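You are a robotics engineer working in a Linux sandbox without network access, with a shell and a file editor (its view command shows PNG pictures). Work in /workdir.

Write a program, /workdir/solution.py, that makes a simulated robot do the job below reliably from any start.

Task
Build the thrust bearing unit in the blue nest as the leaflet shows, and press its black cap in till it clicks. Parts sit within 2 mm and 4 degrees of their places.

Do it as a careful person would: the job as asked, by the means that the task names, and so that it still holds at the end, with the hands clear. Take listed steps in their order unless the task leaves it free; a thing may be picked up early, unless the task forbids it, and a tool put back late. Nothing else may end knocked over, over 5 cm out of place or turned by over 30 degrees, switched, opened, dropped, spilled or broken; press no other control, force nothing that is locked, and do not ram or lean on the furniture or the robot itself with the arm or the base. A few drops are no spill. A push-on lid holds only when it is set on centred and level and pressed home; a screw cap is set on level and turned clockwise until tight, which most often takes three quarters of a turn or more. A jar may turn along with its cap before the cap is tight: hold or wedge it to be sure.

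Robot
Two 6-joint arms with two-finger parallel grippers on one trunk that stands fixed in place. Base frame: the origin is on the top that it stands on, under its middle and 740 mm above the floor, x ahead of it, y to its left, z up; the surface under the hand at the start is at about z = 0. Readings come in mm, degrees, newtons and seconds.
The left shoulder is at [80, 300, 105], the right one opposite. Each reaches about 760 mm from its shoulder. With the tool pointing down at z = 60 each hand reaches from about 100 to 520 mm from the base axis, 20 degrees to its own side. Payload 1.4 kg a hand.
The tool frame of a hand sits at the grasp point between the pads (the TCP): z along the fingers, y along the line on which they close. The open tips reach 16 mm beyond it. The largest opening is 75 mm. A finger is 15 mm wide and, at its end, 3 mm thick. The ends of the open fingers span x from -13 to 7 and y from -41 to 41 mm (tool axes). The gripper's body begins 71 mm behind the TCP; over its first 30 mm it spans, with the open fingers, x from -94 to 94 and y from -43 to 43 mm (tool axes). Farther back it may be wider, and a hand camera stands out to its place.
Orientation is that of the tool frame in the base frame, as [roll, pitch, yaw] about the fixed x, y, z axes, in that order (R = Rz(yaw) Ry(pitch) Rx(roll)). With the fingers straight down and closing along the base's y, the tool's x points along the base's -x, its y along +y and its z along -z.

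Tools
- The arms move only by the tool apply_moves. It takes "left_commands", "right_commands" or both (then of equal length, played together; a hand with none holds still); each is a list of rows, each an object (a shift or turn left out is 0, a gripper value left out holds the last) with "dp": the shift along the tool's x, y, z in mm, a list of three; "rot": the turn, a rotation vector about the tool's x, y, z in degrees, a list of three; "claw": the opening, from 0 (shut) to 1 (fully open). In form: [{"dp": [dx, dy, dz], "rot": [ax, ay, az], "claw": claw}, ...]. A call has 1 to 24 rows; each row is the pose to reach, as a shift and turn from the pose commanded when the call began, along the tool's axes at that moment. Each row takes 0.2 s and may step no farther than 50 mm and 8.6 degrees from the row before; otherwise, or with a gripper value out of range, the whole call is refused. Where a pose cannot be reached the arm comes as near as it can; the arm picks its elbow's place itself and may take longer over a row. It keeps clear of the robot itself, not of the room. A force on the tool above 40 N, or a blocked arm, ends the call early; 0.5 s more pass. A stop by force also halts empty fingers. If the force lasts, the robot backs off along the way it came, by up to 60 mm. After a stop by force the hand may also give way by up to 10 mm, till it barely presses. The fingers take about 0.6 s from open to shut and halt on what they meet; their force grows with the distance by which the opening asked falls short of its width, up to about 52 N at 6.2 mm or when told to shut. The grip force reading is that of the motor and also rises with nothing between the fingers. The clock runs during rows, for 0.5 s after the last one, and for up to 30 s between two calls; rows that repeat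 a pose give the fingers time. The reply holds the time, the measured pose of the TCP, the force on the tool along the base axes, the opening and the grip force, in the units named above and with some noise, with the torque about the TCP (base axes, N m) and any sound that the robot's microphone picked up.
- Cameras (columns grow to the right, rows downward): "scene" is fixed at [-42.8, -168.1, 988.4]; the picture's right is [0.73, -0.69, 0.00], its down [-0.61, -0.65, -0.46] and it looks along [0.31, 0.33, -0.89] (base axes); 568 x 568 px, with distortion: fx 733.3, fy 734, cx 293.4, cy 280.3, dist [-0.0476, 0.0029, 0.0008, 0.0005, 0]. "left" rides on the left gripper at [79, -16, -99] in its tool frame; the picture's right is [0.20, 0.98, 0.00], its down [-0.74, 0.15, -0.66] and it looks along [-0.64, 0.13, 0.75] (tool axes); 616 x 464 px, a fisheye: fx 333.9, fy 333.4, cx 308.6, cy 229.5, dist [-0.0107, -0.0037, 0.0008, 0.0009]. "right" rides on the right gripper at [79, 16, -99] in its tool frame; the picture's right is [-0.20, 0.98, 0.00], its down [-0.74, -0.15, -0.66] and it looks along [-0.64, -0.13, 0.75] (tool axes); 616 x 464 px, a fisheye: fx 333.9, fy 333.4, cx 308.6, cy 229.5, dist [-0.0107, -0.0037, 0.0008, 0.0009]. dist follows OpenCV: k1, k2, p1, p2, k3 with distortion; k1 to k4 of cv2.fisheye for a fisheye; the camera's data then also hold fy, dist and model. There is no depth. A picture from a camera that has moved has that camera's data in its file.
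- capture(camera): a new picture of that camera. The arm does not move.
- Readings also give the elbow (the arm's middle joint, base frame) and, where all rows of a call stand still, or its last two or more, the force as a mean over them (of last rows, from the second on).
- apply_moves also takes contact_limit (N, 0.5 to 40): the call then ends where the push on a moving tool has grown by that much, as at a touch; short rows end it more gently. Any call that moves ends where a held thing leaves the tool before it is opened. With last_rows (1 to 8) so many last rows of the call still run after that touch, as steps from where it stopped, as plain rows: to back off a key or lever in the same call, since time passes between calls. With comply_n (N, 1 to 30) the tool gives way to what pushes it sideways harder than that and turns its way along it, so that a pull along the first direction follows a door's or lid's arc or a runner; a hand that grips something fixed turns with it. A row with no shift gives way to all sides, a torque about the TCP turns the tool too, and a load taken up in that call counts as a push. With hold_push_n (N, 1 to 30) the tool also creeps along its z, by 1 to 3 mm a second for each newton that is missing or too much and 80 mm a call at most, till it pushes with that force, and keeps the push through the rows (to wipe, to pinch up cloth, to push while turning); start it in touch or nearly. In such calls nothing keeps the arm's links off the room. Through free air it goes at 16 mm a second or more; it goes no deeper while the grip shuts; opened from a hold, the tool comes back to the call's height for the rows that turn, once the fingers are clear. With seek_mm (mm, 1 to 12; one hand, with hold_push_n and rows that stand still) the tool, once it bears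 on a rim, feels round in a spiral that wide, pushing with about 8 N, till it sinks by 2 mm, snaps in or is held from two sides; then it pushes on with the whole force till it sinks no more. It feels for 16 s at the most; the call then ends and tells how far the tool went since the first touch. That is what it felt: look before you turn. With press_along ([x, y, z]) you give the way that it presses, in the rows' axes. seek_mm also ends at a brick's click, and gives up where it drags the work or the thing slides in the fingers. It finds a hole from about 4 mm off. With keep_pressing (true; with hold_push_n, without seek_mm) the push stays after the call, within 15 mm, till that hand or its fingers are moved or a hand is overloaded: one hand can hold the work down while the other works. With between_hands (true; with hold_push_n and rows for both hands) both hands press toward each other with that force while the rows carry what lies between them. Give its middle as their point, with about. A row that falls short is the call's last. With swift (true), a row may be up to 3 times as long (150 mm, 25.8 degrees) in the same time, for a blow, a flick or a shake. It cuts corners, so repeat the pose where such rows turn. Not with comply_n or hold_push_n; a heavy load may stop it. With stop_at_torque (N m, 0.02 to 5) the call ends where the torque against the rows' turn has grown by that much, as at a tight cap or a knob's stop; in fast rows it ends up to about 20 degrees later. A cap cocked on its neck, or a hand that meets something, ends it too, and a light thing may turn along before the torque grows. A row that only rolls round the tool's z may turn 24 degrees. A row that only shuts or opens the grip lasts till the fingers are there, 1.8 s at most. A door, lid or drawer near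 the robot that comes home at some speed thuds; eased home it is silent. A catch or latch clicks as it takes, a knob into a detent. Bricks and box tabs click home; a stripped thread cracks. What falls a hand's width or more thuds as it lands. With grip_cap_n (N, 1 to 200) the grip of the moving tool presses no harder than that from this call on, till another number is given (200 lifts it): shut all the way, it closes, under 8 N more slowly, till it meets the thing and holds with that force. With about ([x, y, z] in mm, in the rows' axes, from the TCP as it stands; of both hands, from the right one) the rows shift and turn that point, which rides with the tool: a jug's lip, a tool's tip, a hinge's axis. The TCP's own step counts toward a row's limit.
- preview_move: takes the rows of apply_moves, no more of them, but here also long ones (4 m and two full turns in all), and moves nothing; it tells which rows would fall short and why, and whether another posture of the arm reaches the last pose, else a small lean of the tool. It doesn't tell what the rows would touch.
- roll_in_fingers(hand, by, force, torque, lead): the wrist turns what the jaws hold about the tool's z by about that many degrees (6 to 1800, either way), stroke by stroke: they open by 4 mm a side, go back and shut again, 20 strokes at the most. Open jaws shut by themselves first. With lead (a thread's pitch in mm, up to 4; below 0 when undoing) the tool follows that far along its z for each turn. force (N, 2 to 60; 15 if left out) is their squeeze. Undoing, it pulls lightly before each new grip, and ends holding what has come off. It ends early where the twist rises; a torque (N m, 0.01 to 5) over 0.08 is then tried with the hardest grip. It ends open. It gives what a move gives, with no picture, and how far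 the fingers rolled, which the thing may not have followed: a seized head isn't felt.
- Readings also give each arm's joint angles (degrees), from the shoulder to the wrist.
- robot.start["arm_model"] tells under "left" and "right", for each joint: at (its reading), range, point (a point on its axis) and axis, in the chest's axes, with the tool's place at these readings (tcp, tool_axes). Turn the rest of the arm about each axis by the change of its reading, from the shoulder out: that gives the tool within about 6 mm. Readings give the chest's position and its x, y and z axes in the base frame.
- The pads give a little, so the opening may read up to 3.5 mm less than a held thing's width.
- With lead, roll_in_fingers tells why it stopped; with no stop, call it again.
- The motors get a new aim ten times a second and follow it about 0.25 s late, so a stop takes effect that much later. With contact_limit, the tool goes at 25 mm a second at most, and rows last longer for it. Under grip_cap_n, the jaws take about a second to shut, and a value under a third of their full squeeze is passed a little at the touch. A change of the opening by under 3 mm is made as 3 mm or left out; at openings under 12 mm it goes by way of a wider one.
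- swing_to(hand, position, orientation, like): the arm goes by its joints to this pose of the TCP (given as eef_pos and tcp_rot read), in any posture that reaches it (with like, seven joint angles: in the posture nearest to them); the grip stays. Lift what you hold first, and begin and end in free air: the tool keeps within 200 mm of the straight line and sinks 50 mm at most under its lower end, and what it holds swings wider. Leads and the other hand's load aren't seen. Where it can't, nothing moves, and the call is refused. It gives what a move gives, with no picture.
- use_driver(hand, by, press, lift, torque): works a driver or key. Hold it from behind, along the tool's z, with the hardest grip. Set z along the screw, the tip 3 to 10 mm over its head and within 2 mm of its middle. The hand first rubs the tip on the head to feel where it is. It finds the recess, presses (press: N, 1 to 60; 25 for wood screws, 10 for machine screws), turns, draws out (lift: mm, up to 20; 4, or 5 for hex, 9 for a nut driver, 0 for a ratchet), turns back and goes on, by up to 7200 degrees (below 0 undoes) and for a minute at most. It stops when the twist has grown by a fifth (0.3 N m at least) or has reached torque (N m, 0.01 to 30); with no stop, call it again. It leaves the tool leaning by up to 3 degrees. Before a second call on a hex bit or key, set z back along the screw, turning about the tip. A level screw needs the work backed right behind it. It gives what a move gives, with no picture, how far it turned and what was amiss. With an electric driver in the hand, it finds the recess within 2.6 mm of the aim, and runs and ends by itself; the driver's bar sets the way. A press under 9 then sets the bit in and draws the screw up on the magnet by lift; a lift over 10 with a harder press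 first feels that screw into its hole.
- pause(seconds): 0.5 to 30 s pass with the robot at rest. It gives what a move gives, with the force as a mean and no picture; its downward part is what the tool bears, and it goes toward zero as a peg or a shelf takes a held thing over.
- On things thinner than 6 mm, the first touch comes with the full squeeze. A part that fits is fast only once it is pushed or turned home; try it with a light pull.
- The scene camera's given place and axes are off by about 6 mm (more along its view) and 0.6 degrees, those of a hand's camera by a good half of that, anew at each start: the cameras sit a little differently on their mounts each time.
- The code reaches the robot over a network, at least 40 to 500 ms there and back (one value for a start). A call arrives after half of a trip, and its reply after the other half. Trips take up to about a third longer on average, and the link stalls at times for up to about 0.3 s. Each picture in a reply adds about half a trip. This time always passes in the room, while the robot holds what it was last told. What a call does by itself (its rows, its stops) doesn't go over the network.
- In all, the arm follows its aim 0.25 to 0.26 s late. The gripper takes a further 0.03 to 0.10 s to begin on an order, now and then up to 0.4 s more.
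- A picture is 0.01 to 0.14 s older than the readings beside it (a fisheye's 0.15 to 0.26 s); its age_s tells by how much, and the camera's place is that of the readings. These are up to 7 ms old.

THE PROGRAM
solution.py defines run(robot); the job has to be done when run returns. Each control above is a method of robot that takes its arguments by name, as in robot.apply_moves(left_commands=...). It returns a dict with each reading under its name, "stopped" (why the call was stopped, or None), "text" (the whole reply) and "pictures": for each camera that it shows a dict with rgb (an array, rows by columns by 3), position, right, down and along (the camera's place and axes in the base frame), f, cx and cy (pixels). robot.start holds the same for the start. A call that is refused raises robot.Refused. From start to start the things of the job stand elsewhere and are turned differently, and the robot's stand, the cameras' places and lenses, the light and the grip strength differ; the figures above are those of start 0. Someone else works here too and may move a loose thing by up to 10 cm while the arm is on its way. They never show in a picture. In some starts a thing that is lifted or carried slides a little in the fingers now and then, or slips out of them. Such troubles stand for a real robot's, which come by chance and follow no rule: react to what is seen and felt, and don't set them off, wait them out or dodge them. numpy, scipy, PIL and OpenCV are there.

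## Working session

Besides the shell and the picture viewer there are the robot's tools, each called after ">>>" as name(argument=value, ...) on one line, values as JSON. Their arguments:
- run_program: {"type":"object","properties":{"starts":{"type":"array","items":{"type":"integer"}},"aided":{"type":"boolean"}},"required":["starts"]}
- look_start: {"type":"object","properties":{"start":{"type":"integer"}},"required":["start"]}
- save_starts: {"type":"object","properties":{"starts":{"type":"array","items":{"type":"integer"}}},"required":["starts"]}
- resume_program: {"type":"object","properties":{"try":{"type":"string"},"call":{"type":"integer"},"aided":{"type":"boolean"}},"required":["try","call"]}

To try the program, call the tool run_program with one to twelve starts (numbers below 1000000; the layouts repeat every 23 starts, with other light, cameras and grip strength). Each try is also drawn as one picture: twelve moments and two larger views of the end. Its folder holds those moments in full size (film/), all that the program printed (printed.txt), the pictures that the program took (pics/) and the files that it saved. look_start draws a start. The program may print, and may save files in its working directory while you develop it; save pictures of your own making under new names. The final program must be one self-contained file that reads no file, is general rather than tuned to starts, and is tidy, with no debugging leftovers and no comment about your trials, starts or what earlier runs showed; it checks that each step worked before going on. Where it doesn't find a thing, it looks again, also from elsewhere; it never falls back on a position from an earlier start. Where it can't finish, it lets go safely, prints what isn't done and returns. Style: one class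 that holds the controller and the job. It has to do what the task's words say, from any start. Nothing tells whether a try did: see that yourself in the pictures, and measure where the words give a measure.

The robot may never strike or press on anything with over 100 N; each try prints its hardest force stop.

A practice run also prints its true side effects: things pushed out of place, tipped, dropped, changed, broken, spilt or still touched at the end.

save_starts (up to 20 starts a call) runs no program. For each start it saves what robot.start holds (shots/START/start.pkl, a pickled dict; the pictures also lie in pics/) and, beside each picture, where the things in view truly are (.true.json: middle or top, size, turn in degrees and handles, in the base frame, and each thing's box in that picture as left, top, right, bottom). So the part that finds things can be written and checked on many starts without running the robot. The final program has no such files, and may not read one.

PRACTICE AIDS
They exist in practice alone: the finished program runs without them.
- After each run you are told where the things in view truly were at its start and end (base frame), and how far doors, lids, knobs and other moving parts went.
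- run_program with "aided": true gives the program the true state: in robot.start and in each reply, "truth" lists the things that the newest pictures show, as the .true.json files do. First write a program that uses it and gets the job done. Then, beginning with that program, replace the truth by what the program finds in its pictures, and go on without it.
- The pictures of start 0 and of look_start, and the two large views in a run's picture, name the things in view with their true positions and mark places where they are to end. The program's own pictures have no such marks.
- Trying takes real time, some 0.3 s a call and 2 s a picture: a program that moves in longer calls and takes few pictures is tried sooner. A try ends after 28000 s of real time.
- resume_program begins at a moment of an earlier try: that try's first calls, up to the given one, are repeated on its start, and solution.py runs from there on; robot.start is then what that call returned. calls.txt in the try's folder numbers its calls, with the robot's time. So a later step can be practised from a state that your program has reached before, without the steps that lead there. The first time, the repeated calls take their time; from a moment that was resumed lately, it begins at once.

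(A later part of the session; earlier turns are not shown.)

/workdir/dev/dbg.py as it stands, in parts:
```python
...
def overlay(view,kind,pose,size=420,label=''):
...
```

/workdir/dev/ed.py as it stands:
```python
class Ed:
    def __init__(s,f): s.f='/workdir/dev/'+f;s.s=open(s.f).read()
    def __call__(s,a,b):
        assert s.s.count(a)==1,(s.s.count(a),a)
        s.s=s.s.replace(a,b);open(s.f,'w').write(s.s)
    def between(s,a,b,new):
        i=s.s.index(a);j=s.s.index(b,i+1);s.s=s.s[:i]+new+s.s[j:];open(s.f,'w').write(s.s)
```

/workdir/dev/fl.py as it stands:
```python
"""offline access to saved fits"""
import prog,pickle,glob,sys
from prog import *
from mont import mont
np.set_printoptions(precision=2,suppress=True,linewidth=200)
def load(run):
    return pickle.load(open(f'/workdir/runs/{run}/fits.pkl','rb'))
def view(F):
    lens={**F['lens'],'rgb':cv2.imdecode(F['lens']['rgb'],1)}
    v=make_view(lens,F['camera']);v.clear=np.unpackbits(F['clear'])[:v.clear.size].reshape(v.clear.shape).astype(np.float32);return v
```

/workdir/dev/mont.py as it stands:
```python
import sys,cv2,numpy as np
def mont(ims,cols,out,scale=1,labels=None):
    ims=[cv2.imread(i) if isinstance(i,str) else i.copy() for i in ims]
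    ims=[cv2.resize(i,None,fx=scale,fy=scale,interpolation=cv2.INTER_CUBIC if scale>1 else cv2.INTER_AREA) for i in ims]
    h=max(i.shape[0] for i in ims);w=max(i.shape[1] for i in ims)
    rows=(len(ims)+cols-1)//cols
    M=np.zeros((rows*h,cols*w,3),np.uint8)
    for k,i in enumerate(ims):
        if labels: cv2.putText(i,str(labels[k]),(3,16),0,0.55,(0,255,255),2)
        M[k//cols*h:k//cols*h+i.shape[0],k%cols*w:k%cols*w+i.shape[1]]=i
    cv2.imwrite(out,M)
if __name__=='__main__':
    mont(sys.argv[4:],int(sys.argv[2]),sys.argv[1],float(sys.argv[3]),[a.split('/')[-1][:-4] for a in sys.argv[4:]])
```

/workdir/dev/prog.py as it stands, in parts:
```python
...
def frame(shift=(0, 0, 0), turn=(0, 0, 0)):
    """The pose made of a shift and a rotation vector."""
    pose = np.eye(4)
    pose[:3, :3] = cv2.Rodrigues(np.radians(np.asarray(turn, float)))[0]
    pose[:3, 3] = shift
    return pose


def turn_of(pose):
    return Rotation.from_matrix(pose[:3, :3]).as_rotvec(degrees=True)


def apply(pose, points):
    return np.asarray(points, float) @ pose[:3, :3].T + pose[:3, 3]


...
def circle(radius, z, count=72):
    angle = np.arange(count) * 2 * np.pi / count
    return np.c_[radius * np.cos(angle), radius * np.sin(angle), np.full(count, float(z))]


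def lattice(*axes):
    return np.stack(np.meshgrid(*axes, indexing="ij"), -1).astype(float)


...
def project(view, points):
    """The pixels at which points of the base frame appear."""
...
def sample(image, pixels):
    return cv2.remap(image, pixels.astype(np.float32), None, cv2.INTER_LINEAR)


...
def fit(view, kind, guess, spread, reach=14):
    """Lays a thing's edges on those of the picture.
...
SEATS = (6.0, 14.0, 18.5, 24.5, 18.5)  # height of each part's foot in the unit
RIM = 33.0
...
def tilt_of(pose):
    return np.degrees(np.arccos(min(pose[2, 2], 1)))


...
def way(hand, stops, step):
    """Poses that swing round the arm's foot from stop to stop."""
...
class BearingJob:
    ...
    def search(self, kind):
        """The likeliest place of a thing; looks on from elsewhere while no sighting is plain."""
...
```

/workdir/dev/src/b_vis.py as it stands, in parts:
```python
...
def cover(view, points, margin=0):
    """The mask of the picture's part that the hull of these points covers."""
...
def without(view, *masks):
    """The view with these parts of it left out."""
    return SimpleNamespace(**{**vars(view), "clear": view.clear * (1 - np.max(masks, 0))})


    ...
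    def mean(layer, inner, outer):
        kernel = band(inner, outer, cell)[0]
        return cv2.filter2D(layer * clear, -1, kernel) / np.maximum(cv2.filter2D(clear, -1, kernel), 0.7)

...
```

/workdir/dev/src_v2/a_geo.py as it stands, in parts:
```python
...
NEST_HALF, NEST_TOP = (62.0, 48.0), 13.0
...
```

View /workdir/dev/v.png

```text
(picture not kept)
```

```bash
cd /workdir/dev; nproc; cat > u5.py <<'E'
from fl import *
from multiprocessing import Pool
cv2.setNumThreads(1)
def job(r):
    out=[]
    for F in load(r):
        if F['what']=='fit' and F['kind']=='nest':
            v=view(F)
            res=[fit(v,'nest',F['pose']@frame(turn=t),(3,3,2,.7,.7,.7),12) for t in circle(3,0,6)]
            p,s=max(res,key=lambda x:x[1]);d=inv(F['pose'])@p
            out.append((r,F['n'],F['spread'][0],round(float(F['s']),2),round(float(s-F['s']),3),apply(d,(0,0,33))-(0,0,33),turn_of(d)))
    return out
R=[f.split('/')[-1] for a in ('018','024','027') for f in sorted(glob.glob(f'../runs/{a}*'))]
O=[x for o in Pool(2).map(job,R,1) for x in o]
g=np.array([x[4] for x in O]);print(len(g),np.percentile(g,[5,25,50,75,90,95,99]))
for x in O:
    if x[4]>.03: print(*x)
E
time python3 u5.py
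```

```text
2
501 [-0.04 -0.02 -0.01 -0.01  0.01  0.04  0.1 ]
018_start20 43 3 0.74 0.072 [ 0.08  0.77 -3.65] [-3.94  0.27 -0.01]
018_start20 45 3 0.67 0.099 [ 0.02  0.68 -3.82] [-4.06  0.23  0.11]
018_start20 47 3 0.68 0.085 [ 0.3   0.65 -3.83] [-3.99  0.36  0.03]
018_start20 107 3 0.77 0.035 [-0.22  1.61 -0.49] [-2.87 -0.85 -0.2 ]
018_start21 20 3 0.64 0.1 [ 0.49 -0.92  0.6 ] [ 2.47 -0.23 -0.54]
018_start21 22 3 0.63 0.112 [ 0.26 -0.12  1.05] [ 2.06 -1.74  0.18]
018_start22 24 3 0.7 0.045 [-0.34 -0.84  0.51] [ 1.04 -0.67  0.09]
018_start22 69 3 0.83 0.042 [ 0.03  1.06 -0.59] [-2.14  0.26  0.39]
018_start22 123 3 0.71 0.085 [-1.5   0.8  -0.46] [-1.88 -2.52  0.45]
018_start29 102 3 0.71 0.076 [-0.07  0.45 -4.22] [-3.81 -0.01 -0.12]
018_start48 24 3 0.66 0.059 [0.86 0.62 1.59] [-1.39  2.29 -0.05]
018_start48 26 3 0.61 0.168 [ 0.29 -0.65  0.56] [ 2.2  -0.44 -0.7 ]
018_start48 163 3 0.59 0.181 [ 1.88 -6.51 -0.37] [ 1.05  1.59 -1.34]
018_start48 165 3 0.73 0.082 [0.   2.02 3.61] [-1.33 -2.52  1.07]
018_start48 172 3 0.77 0.09 [-1.07  0.33 -0.13] [-0.67 -1.08  0.67]
024_start16 103 3 0.7 0.079 [-0.07  0.54 -3.59] [-3.52 -0.33 -0.04]
024_start16 111 3 0.6 0.045 [-0.4   2.16 -2.41] [-4.04 -0.02  0.09]
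024_start16 113 3 0.6 0.049 [-1.69  0.26 -0.83] [-2.16 -2.61 -0.14]
024_start16 115 3 0.6 0.079 [ 0.06  0.65 -3.57] [-3.65 -0.27 -0.01]
024_start200 121 3 0.74 0.044 [-0.61  0.52 -0.93] [-1.73 -2.02  0.08]
024_start209 26 3 0.69 0.154 [ 0.11 -0.66  0.43] [ 1.88 -0.31 -0.56]
024_start48 25 3 0.71 0.053 [ 1.01 -0.41  3.15] [1.13 2.8  0.15]
024_start48 27 3 0.72 0.042 [ 0.07 -0.84  0.15] [ 1.83 -0.24 -0.41]
024_start80 20 3 0.71 0.033 [-0.    2.11 -0.3 ] [-3.56 -0.19 -0.02]
027_start1004 118 3 0.85 0.037 [ 0.12  1.56 -1.6 ] [-2.87 -0.02  0.04]
027_start1004 135 3 0.82 0.106 [-0.84  0.66 -0.92] [-2.34 -2.17  0.03]
027_start1004 139 3 0.85 0.044 [-0.29  1.88 -0.79] [-3.3  -0.84 -0.14]
027_start1004 141 3 0.84 0.039 [-0.33  1.94 -0.77] [-3.41 -0.86 -0.14]
real	0m25.236s
user	0m46.719s
sys	0m1.057s
```

```bash
cd /workdir/dev; cat > u6.py <<'E'
from fl import *
from dbg import overlay
ims=[]
for r,n in(('018_start20',43),('027_start1004',139),('024_start16',103)):
    F=[f for f in load(r) if f['n']==n][0];v=view(F)
    p,s=max([fit(v,'nest',F['pose']@frame(turn=t),(3,3,2,.7,.7,.7),12) for t in circle(3,0,6)],key=lambda x:x[1])
    ims.append(np.vstack([overlay(v,'nest',F['pose'],620,'logged %.2f'%F['s']),overlay(v,'nest',p,620,'best %.2f'%s)]))
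cv2.imwrite('v.png',np.hstack(ims))
E
python3 u6.py; grep -E "nest sup|SHOWS" ../runs/018_start20/log.txt | head -24; grep -E "nest sup|SHOWS" ../runs/027_start1004/log.txt | tail -12
```

```text
    fit#7 c17 nest sup 0.72 at [279.8   4.2  -1.6] tilt [1.2 0.9] d [ 0.  -0.8 -1.6] [  1.3   0.7 -12.1]
    fit#14 c27 nest sup 0.78 at [271.2  12.2   0.3] tilt [-1.6 -3.4] d [-0.1  0.1  0.3] [-1.  -3.7 10.4]
    fit#21 c46 nest sup 0.74 at [270.4  12.5   2.2] tilt [-1.  -4.1] d [0.3 0.8 1.9] [ 0.7 -0.6 -0.3]
    fit#23 c48 nest sup 0.81 at [269.3  11.7   3. ] tilt [-0.7 -4. ] d [-0.8  1.   0.9] [0.3 0.1 0.1]
    fit#25 c54 nest sup 0.80 at [268.9  11.5   2.9] tilt [-0.3 -3.9] d [-0.3  0.4 -0.1] [0.4 0.2 0.1]
    fit#26 c62 nest sup 0.65 at [271.   12.2   2.4] tilt [ 0.1 -3.7] d [ 0.8 -2.  -0.6] [ 0.4  0.2 -0.1]
SHOWS#27 c62 0 cup True sup 0.75 [-0.   0.3 -0.4] tilt 0.3 tone -0.64 1.05 -0.12
    fit#41 c92 nest sup 0.66 at [280.6   3.4  -0. ] tilt [ 0.8 -0.2] d [-0.9 -0.8  1.6] [-0.5 -1.1 -0.2]
    fit#43 c94 nest sup 0.74 at [279.4   2.7  -0. ] tilt [ 0.8 -0.2] d [-0.6  1.2 -0. ] [ 0.1  0.  -0.2]
    fit#45 c103 nest sup 0.67 at [280.2   3.5   0.2] tilt [ 1. -0.] d [ 0.7 -0.8  0.3] [0.2 0.1 0.1]
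    fit#47 c106 nest sup 0.68 at [280.4   3.5   0.1] tilt [ 1.1 -0.6] d [-0.  -0.1 -0.2] [ 0.1 -0.6  0.2]
    fit#48 c114 nest sup 0.89 at [279.    4.3   0.6] tilt [ 1.3 -0.8] d [1.  1.3 0.5] [ 0.2 -0.2 -0.2]
SHOWS#49 c114 1 washer True sup 0.87 [-0.3 -0.2 -0.5] tilt 0.3 tone -0.26 0.20 0.15
    fit#63 c143 nest sup 0.75 at [280.7   3.4  -0.2] tilt [ 1.5 -0.8] d [-1.  -1.6 -0.8] [0.2 0.  0.1]
    fit#65 c145 nest sup 0.76 at [280.3   3.2   0.7] tilt [ 2.  -0.9] d [-0.1  0.4  0.9] [ 0.5 -0.2  0. ]
    fit#67 c149 nest sup 0.77 at [280.1   3.9   0.4] tilt [ 2.3 -1.1] d [ 0.7  0.1 -0.3] [ 0.3 -0.2  0.1]
    fit#68 c157 nest sup 0.90 at [278.5   4.6   1.2] tilt [ 0.9 -1.6] d [0.8 1.6 0.7] [-1.4 -0.4  0.1]
SHOWS#69 c157 2 cage True sup 0.61 [-0.1  0.  -0.3] tilt 0.4 tone -0.43 0.59 0.16
    fit#83 c185 nest sup 0.75 at [280.3   4.2   0.4] tilt [ 2.  -1.4] d [-0.5 -1.8 -0.8] [ 1.1  0.1 -0. ]
    fit#85 c187 nest sup 0.63 at [279.4   3.2   0.5] tilt [ 2.3 -1.2] d [-0.9  0.9  0.1] [ 0.3  0.2 -0.1]
    fit#87 c192 nest sup 0.69 at [279.3   3.2   0.5] tilt [ 2.4 -1.2] d [ 0.   0.1 -0. ] [ 0.1 -0.1  0. ]
    fit#88 c200 nest sup 0.91 at [278.2   4.2   1.8] tilt [ 1.1 -1.4] d [1.1 1.  1.2] [-1.3 -0.1  0.1]
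SHOWS#89 c200 3 washer True sup 0.97 [-0.3  0.2 -0.8] tilt 0.7 tone -0.12 0.01 0.19
    fit#103 c227 nest sup 0.80 at [270.7  12.3   2.4] tilt [-0.2 -4. ] d [0.1 0.3 0.1] [-0.2 -0.3 -0.1]
    fit#120 c333 nest sup 0.85 at [279.3  20.1   3.7] tilt [ 5.5 -2.5] d [ 0.5 -0.5 -0.1] [0.2 0.  0.1]
    fit#121 c340 nest sup 0.86 at [277.6  21.4   2.4] tilt [ 5.7 -2.5] d [ 1.4  1.5 -1.6] [0.2 0.  0. ]
SHOWS#122 c340 3 washer True sup 0.95 [ 0.  -0.4 -0.3] tilt 0.2 tone 0.03 0.04 0.17
    fit#135 c362 nest sup 0.82 at [273.4   0.8   0.5] tilt [ 2.1 -1.9] d [ 0.2 -0.2  0.4] [-0.7 -0.1 -0. ]
    fit#137 c364 nest sup 0.84 at [275.    0.5  -0. ] tilt [ 2.6 -2.3] d [-0.3 -1.6 -0.5] [ 0.5 -0.4  0.2]
    fit#139 c369 nest sup 0.85 at [273.9   1.7  -0.4] tilt [ 2.6 -2.5] d [ 1.1  1.2 -0.4] [ 0.1 -0.2  0.3]
    fit#141 c372 nest sup 0.84 at [274.    1.5  -0.4] tilt [ 2.6 -2.5] d [-0.2 -0.1 -0. ] [-0.  -0.1 -0.1]
    fit#142 c379 nest sup 0.88 at [273.5   1.1  -0.2] tilt [ 3.  -2.1] d [-0.4  0.6  0.2] [ 0.4  0.4 -0.3]
SHOWS#143 c379 4 cap True sup 0.67 [-0.4  0.2 -0.4] tilt 0.4 tone -0.93 0.01 0.18
    fit#144 c382 nest sup 0.91 at [273.    1.3  -0.1] tilt [ 2.5 -1.9] d [0.2 0.5 0.1] [-0.5  0.2 -0. ]
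    fit#145 c394 nest sup 0.92 at [271.5   2.3   0.4] tilt [ 2.2 -1.7] d [1.  1.5 0.3] [-0.3  0.1  0.1]
SHOWS#146 c394 4 cap True sup 0.74 [-0.1 -0.  -1.2] tilt 0.9 tone -0.91 0.01 0.18
```

View /workdir/dev/v.png

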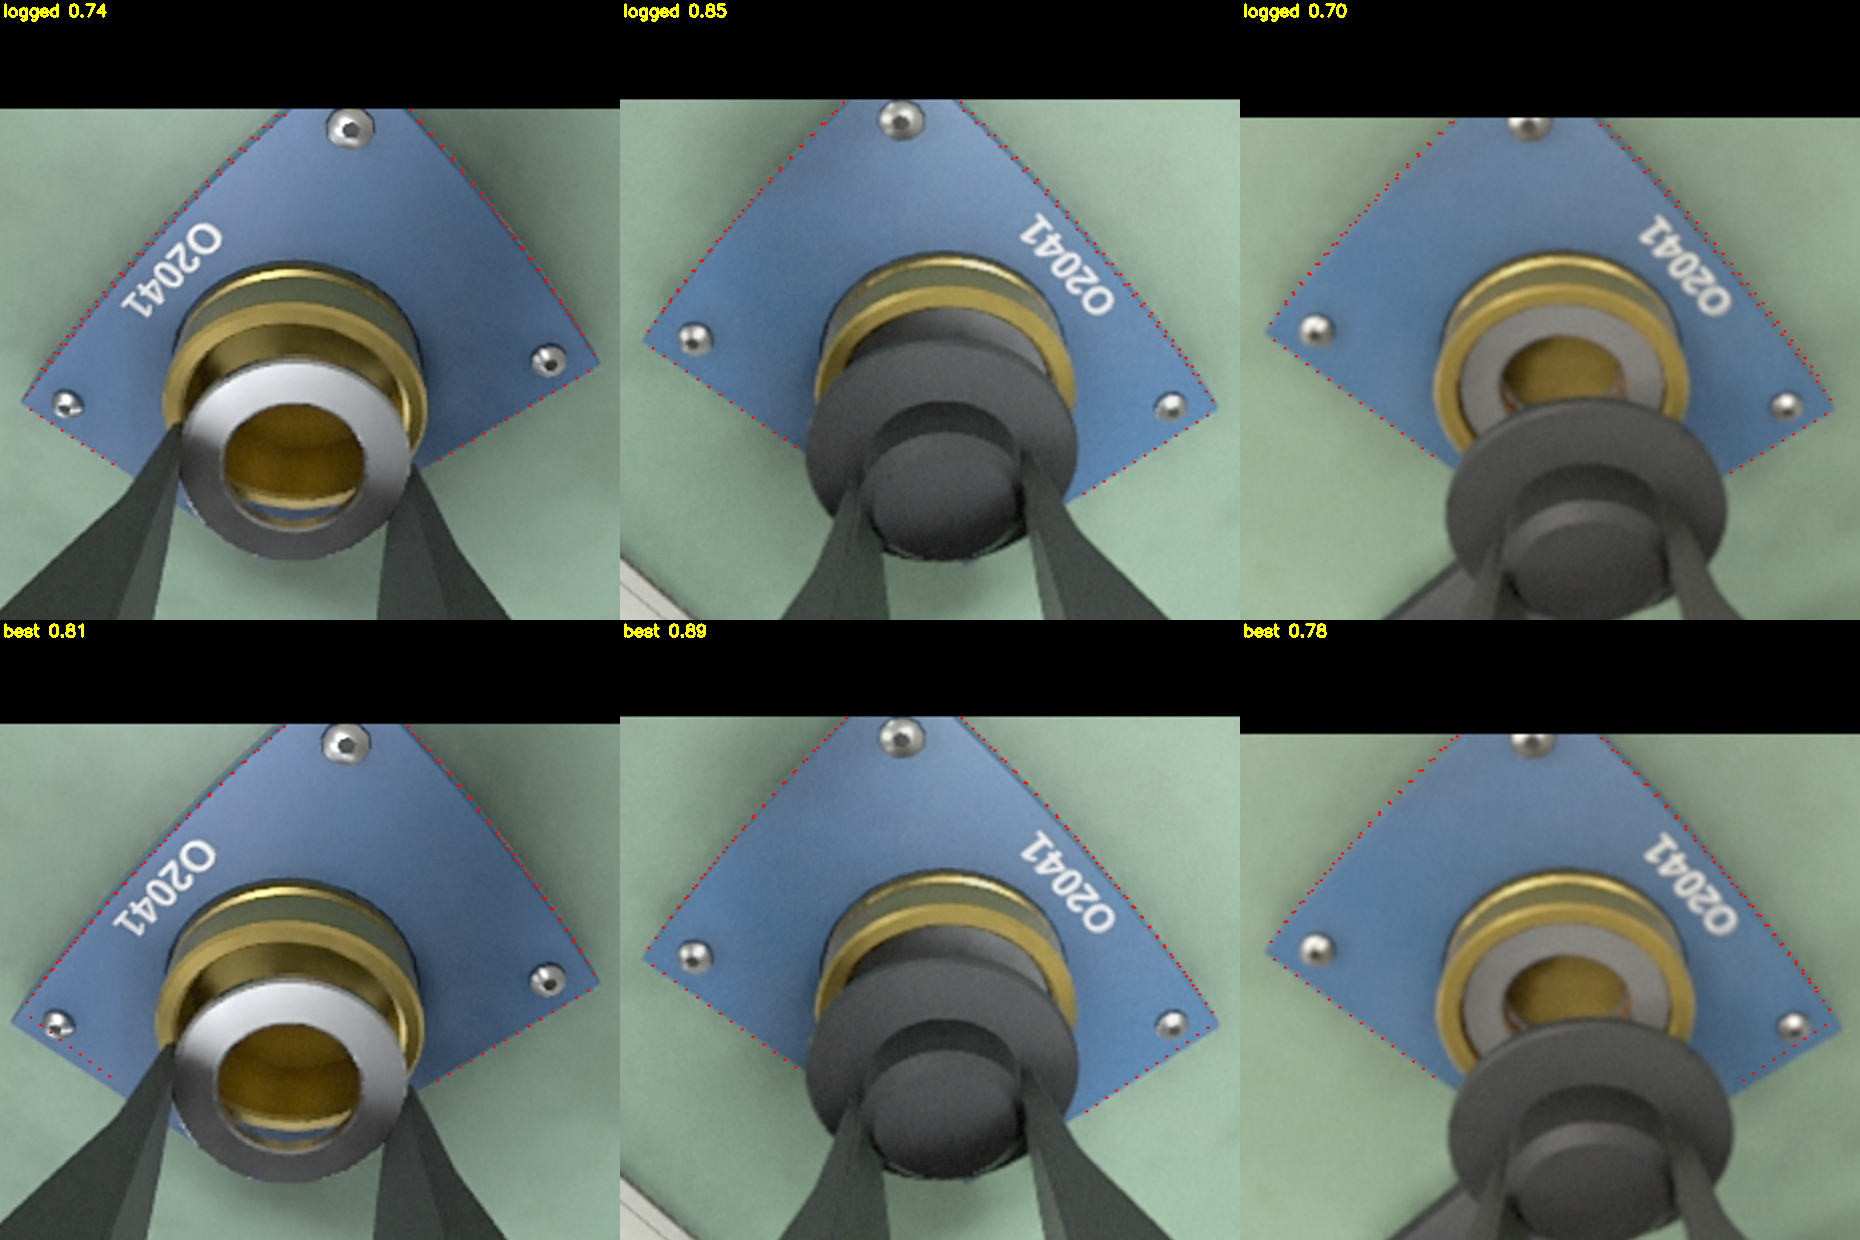

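```bash
cd /workdir/dev; cp -r src src_v3; python3 - <<'E'
from ed import Ed
e=Ed('src/b_vis.py')
e('''        near = np.cross(eye - foot, way)[:, 2] > 0
        points, ways = np.vstack([points, foot + (0, 0, NEST_TOP), foot[near]]), np.vstack([ways, way, way[near]])
''','''        side = NEST_TOP * np.cross(eye - foot, way)[:, 2] / eye[2]  # how wide the plate's side looks
        near, top = side > 0, (side <= 0) | (side > GRAZE)
        points, ways = np.vstack([points, foot[top] + (0, 0, NEST_TOP), foot[near]]), np.vstack([ways, way[top], way[near]])
''')
E
echo "GRAZE=1.5" >> src/a_geo.py; sh mk.sh; cat > u7.py <<'E'
from fl import *
import re
from multiprocessing import Pool
cv2.setNumThreads(1)
def job(a):
    r,g,sp=a;prog.GRAZE=g;rng=np.random.default_rng(0);L=open(f'../runs/{r}/log.txt').read()
    chain={};dev=[];sh=[];last=None;jump=[];gain=[]
    for F in load(r):
        if F['what']=='fit' and F['kind']=='nest':
            v=view(F);key=F['guess'].tobytes();guess=chain.get(key,F['guess'])
            p,s=fit(v,'nest',guess,sp if F['spread'][0]==3 else F['spread'],*F['a']);chain[F['pose'].tobytes()]=last=p
            if F['spread'][0]==3:
                jump.append(apply(inv(guess)@p,(0,0,33))-(0,0,33))
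                for k in range(2):
                    q=p@frame(rng.normal(size=3)*1.5,rng.normal(size=3)*(2,2,.7))
                    for _ in range(3): q,s2=fit(v,'nest',q,sp,12)
                    dev.append(norm(apply(q-p,(0,0,33))));gain.append(s2-s)
        if F['what']=='shows' and ' True ' in re.search(rf'SHOWS#{F["n"]} .*',L)[0] and F['kind'] in('washer','cap'):
            v=view(F);seat=last@frame((0,0,SEATS[F['layer']]));mouth = without(v, 1 - cover(v, apply(last, circle(25, RIM)), -3))
            p,s=fit(mouth if F['kind']!='cap' else v,F['kind'],seat,(0.4, 0.4, 1, 1, 1, 0.01), 8);sh.append([*(inv(seat)@p)[:3,3],tilt_of(inv(seat)@p),F['kind']=='cap'])
    return dev,sh,jump,gain
R=[f.split('/')[-1] for a in ('018','024','027') for f in sorted(glob.glob(f'../runs/{a}*'))]
for g,sp in eval(sys.argv[1]):
    O=Pool(2).map(job,[(r,g,sp) for r in R],1);dev,sh,jump,gain=[np.array([x for o in O for x in o[i]]) for i in range(4)];w=sh[sh[:,4]==0]
    print(g,sp,'stuck>1: %.3f >2: %.3f, of them better %.3f'%((dev>1).mean(),(dev>2).mean(),((dev>2)&(gain>0)).mean()),'washer rms xy %.2f z %.2f+-%.2f tilt %.2f'%(np.sqrt((w[:,:2]**2).sum(1).mean()),w[:,2].mean(),w[:,2].std(),w[:,3].mean()),'cap z',np.percentile(sh[sh[:,4]==1,2],[0,50,100]),'jump',np.percentile(norm(jump,axis=1),[50,90,99]))
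E
time python3 u7.py "[(g,(3,3,2,.7,.7,.7)) for g in (0,1,1.5,2,3)]"
```

```text
0 (3, 3, 2, 0.7, 0.7, 0.7) stuck>1: 0.188 >2: 0.122, of them better 0.037 washer rms xy 0.64 z -1.20+-0.29 tilt 0.68 cap z [-1.78 -1.08  1.29] jump [0.98 2.44 5.38]
1 (3, 3, 2, 0.7, 0.7, 0.7) stuck>1: 0.146 >2: 0.083, of them better 0.022 washer rms xy 0.67 z -1.20+-0.28 tilt 0.69 cap z [-1.64 -0.98  0.59] jump [1.03 2.5  5.74]
1.5 (3, 3, 2, 0.7, 0.7, 0.7) stuck>1: 0.159 >2: 0.096, of them better 0.019 washer rms xy 0.74 z -1.24+-0.31 tilt 0.62 cap z [-1.64 -0.89  0.59] jump [1.03 2.77 5.72]
2 (3, 3, 2, 0.7, 0.7, 0.7) stuck>1: 0.168 >2: 0.101, of them better 0.026 washer rms xy 0.74 z -1.19+-0.33 tilt 0.64 cap z [-1.64 -0.89  0.59] jump [1.09 3.33 5.38]
3 (3, 3, 2, 0.7, 0.7, 0.7) stuck>1: 0.173 >2: 0.099, of them better 0.016 washer rms xy 0.75 z -1.08+-0.30 tilt 0.56 cap z [-1.6  -0.88  0.59] jump [1.04 3.22 5.24]
real	2m9.649s
user	4m4.387s
sys	0m1.791s
```

```bash
cd /workdir/dev; cat > u8.py <<'E'
from fl import *
R=[f.split('/')[-1] for a in ('018','024') for f in sorted(glob.glob(f'../runs/{a}*'))]
pts=lattice(np.arange(-70,70,.125),np.arange(-56,56,.125),[13.5])[:,:,0];acc=0;w=0;one=[]
for r in R:
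    C=load(r)
    for F,G in zip(C,C[1:]):
        if F['what']=='fit' and F['kind']=='nest' and G['what']=='shows' and F['s']>.82:
            v=view(F);uv=project(v,apply(F['pose'],pts));im=sample(v.lens['rgb'].astype(np.float32),uv);c=sample(v.clear,uv)[...,None]
            acc=acc+im*c;w=w+c;last=im
    one.append(last)
m=(acc/w)[...,::-1].astype(np.uint8)
g=m.astype(float);red=g[...,2]/g[...,0]
for sx in(-1,1):
  for sy in(-1,1):
    k=(abs(pts[...,0]-sx*52)<7.5)&(abs(pts[...,1]-sy*38)<7.5)&(red>.72);print(pts[k].mean(0),np.sqrt(k.sum()/64/np.pi))
cv2.imwrite('v.png',cv2.resize(np.hstack([m]+[o[...,::-1].astype(np.uint8) for o in one[1:8:3]]),None,fx=.5,fy=.5,interpolation=cv2.INTER_AREA))
E
python3 u8.py
```

```text
[-52.03 -37.74  13.5 ] 5.068883124061735
[-51.85  37.22  13.5 ] 4.975295694002654
[ 51.3  -37.88  13.5 ] 4.971295455611985
[51.27 37.09 13.5 ] 4.838974168395105/workdir/dev/u8.py:11: RuntimeWarning: invalid value encountered in divide
  m=(acc/w)[...,::-1].astype(np.uint8)
/workdir/dev/u8.py:11: RuntimeWarning: invalid value encountered in cast
  m=(acc/w)[...,::-1].astype(np.uint8)
/workdir/dev/u8.py:12: RuntimeWarning: invalid value encountered in divide
  g=m.astype(float);red=g[...,2]/g[...,0]
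```

View /workdir/dev/v.png

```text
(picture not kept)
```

```bash
cd /workdir/dev; python3 - <<'E'
from ed import Ed
e=Ed('src/b_vis.py')
e('''        points, ways = np.vstack([points, foot[top] + (0, 0, NEST_TOP), foot[near]]), np.vstack([ways, way[top], way[near]])
''','''        head = circle(1, 0, 12)
        screws = [np.sign(corner) * NEST_SCREW + SR * head + (0, 0, NEST_TOP + 0.5) for corner in corners[:4]]
        points = np.vstack([points, foot[top] + (0, 0, NEST_TOP), foot[near], *screws])
        ways = np.vstack([ways, way[top], way[near], *[np.cross((0, 0, 1), head)] * 4])
''')
e=Ed('src/a_geo.py')
e('NEST_HALF, NEST_TOP = (62.0, 48.0), 13.0','NEST_HALF, NEST_TOP, NEST_SCREW = (62.0, 48.0), 13.0, (51.6, 37.5, 0)')
E
echo "SR=4.8" >> src/a_geo.py; sh mk.sh; time python3 u7.py "[(g,(3,3,2,t,t,.7)) for g in (0,1) for t in (.7,1.3)]"
```

```text
0 (3, 3, 2, 0.7, 0.7, 0.7) stuck>1: 0.196 >2: 0.120, of them better 0.046 washer rms xy 0.62 z -1.14+-0.29 tilt 0.64 cap z [-1.87 -1.01  1.25] jump [1.02 2.56 4.92]
0 (3, 3, 2, 1.3, 1.3, 0.7) stuck>1: 0.074 >2: 0.049, of them better 0.040 washer rms xy 0.61 z -1.09+-0.30 tilt 0.58 cap z [-1.66 -0.88  1.38] jump [1.05 2.54 4.91]
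1 (3, 3, 2, 0.7, 0.7, 0.7) stuck>1: 0.168 >2: 0.095, of them better 0.037 washer rms xy 0.59 z -1.12+-0.28 tilt 0.59 cap z [-1.66 -1.06  0.78] jump [1.06 2.71 5.46]
1 (3, 3, 2, 1.3, 1.3, 0.7) stuck>1: 0.075 >2: 0.033, of them better 0.027 washer rms xy 0.59 z -1.08+-0.28 tilt 0.54 cap z [-1.66 -1.13  0.71] jump [1.05 2.8  5.33]
real	1m57.668s
user	3m41.470s
sys	0m1.680s
```

```bash
cd /workdir/dev; sed -i "s/;chain\[F\['pose'\].tobytes()\]=last=p/\n            for _ in range(int(sys.argv[2])): p,s=fit(v,'nest',p,sp,12)\n            chain[F['pose'].tobytes()]=last=p/; s/gain.append(s2-s)/gain.append(s2-s)\n                    if dev[-1]>2 and len(sys.argv)>3: print(r,F['n'],'%.2f %.2f'%(s,s2),apply(inv(p)@q,(0,0,33))-(0,0,33),turn_of(inv(p)@q))/" u7.py; python3 u7.py "[(1,(3,3,3,1.3,1.3,1)),(1,(3,3,3,1.8,1.8,1))]" 0;python3 u7.py "[(1,(3,3,3,1.3,1.3,1))]" 1 v
```

```text
1 (3, 3, 3, 1.3, 1.3, 1) stuck>1: 0.045 >2: 0.028, of them better 0.024 washer rms xy 0.59 z -1.08+-0.28 tilt 0.54 cap z [-1.65 -1.    0.65] jump [1.06 2.82 5.39]
1 (3, 3, 3, 1.8, 1.8, 1) stuck>1: 0.048 >2: 0.027, of them better 0.019 washer rms xy 0.58 z -1.06+-0.28 tilt 0.53 cap z [-1.65 -0.99  0.66] jump [1.1  2.93 5.43]
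018_start21 22 0.72 0.74 [-0.83 -1.23 -2.65] [ 2.56 -0.4   0.37]
018_start41 97 0.80 0.58 [-5.38  0.81 -0.77] [ 0.63 -3.21  0.05]
024_start16 107 0.57 0.54 [-2.3   0.3  -1.27] [-3.52 -4.53  0.42]
024_start16 115 0.53 0.57 [0.14 1.8  1.06] [-0.69  0.66 -0.12]
027_start1004 26 0.34 0.35 [-0.81  0.11  1.96] [ 2.78 -1.56 -0.33]
018_start20 41 0.68 0.66 [-1.23 -0.23 -4.57] [-3.4  -0.23  0.1 ]
018_start22 103 0.78 0.62 [-0.27 -2.13 -0.57] [ 1.91 -0.45 -0.07]
018_start29 26 0.48 0.49 [-0.17 -1.15  3.94] [ 4.04 -0.5   0.29]
018_start29 102 0.66 0.74 [-1.15 -0.6  -1.9 ] [-2.12 -2.86  0.17]
018_start29 106 0.65 0.66 [ 0.07 -0.09 -4.84] [-3.52  0.31  0.  ]
1 (3, 3, 3, 1.3, 1.3, 1) stuck>1: 0.020 >2: 0.011, of them better 0.006 washer rms xy 0.58 z -1.05+-0.29 tilt 0.51 cap z [-1.65 -0.99  0.52] jump [1.05 2.69 5.44]
```

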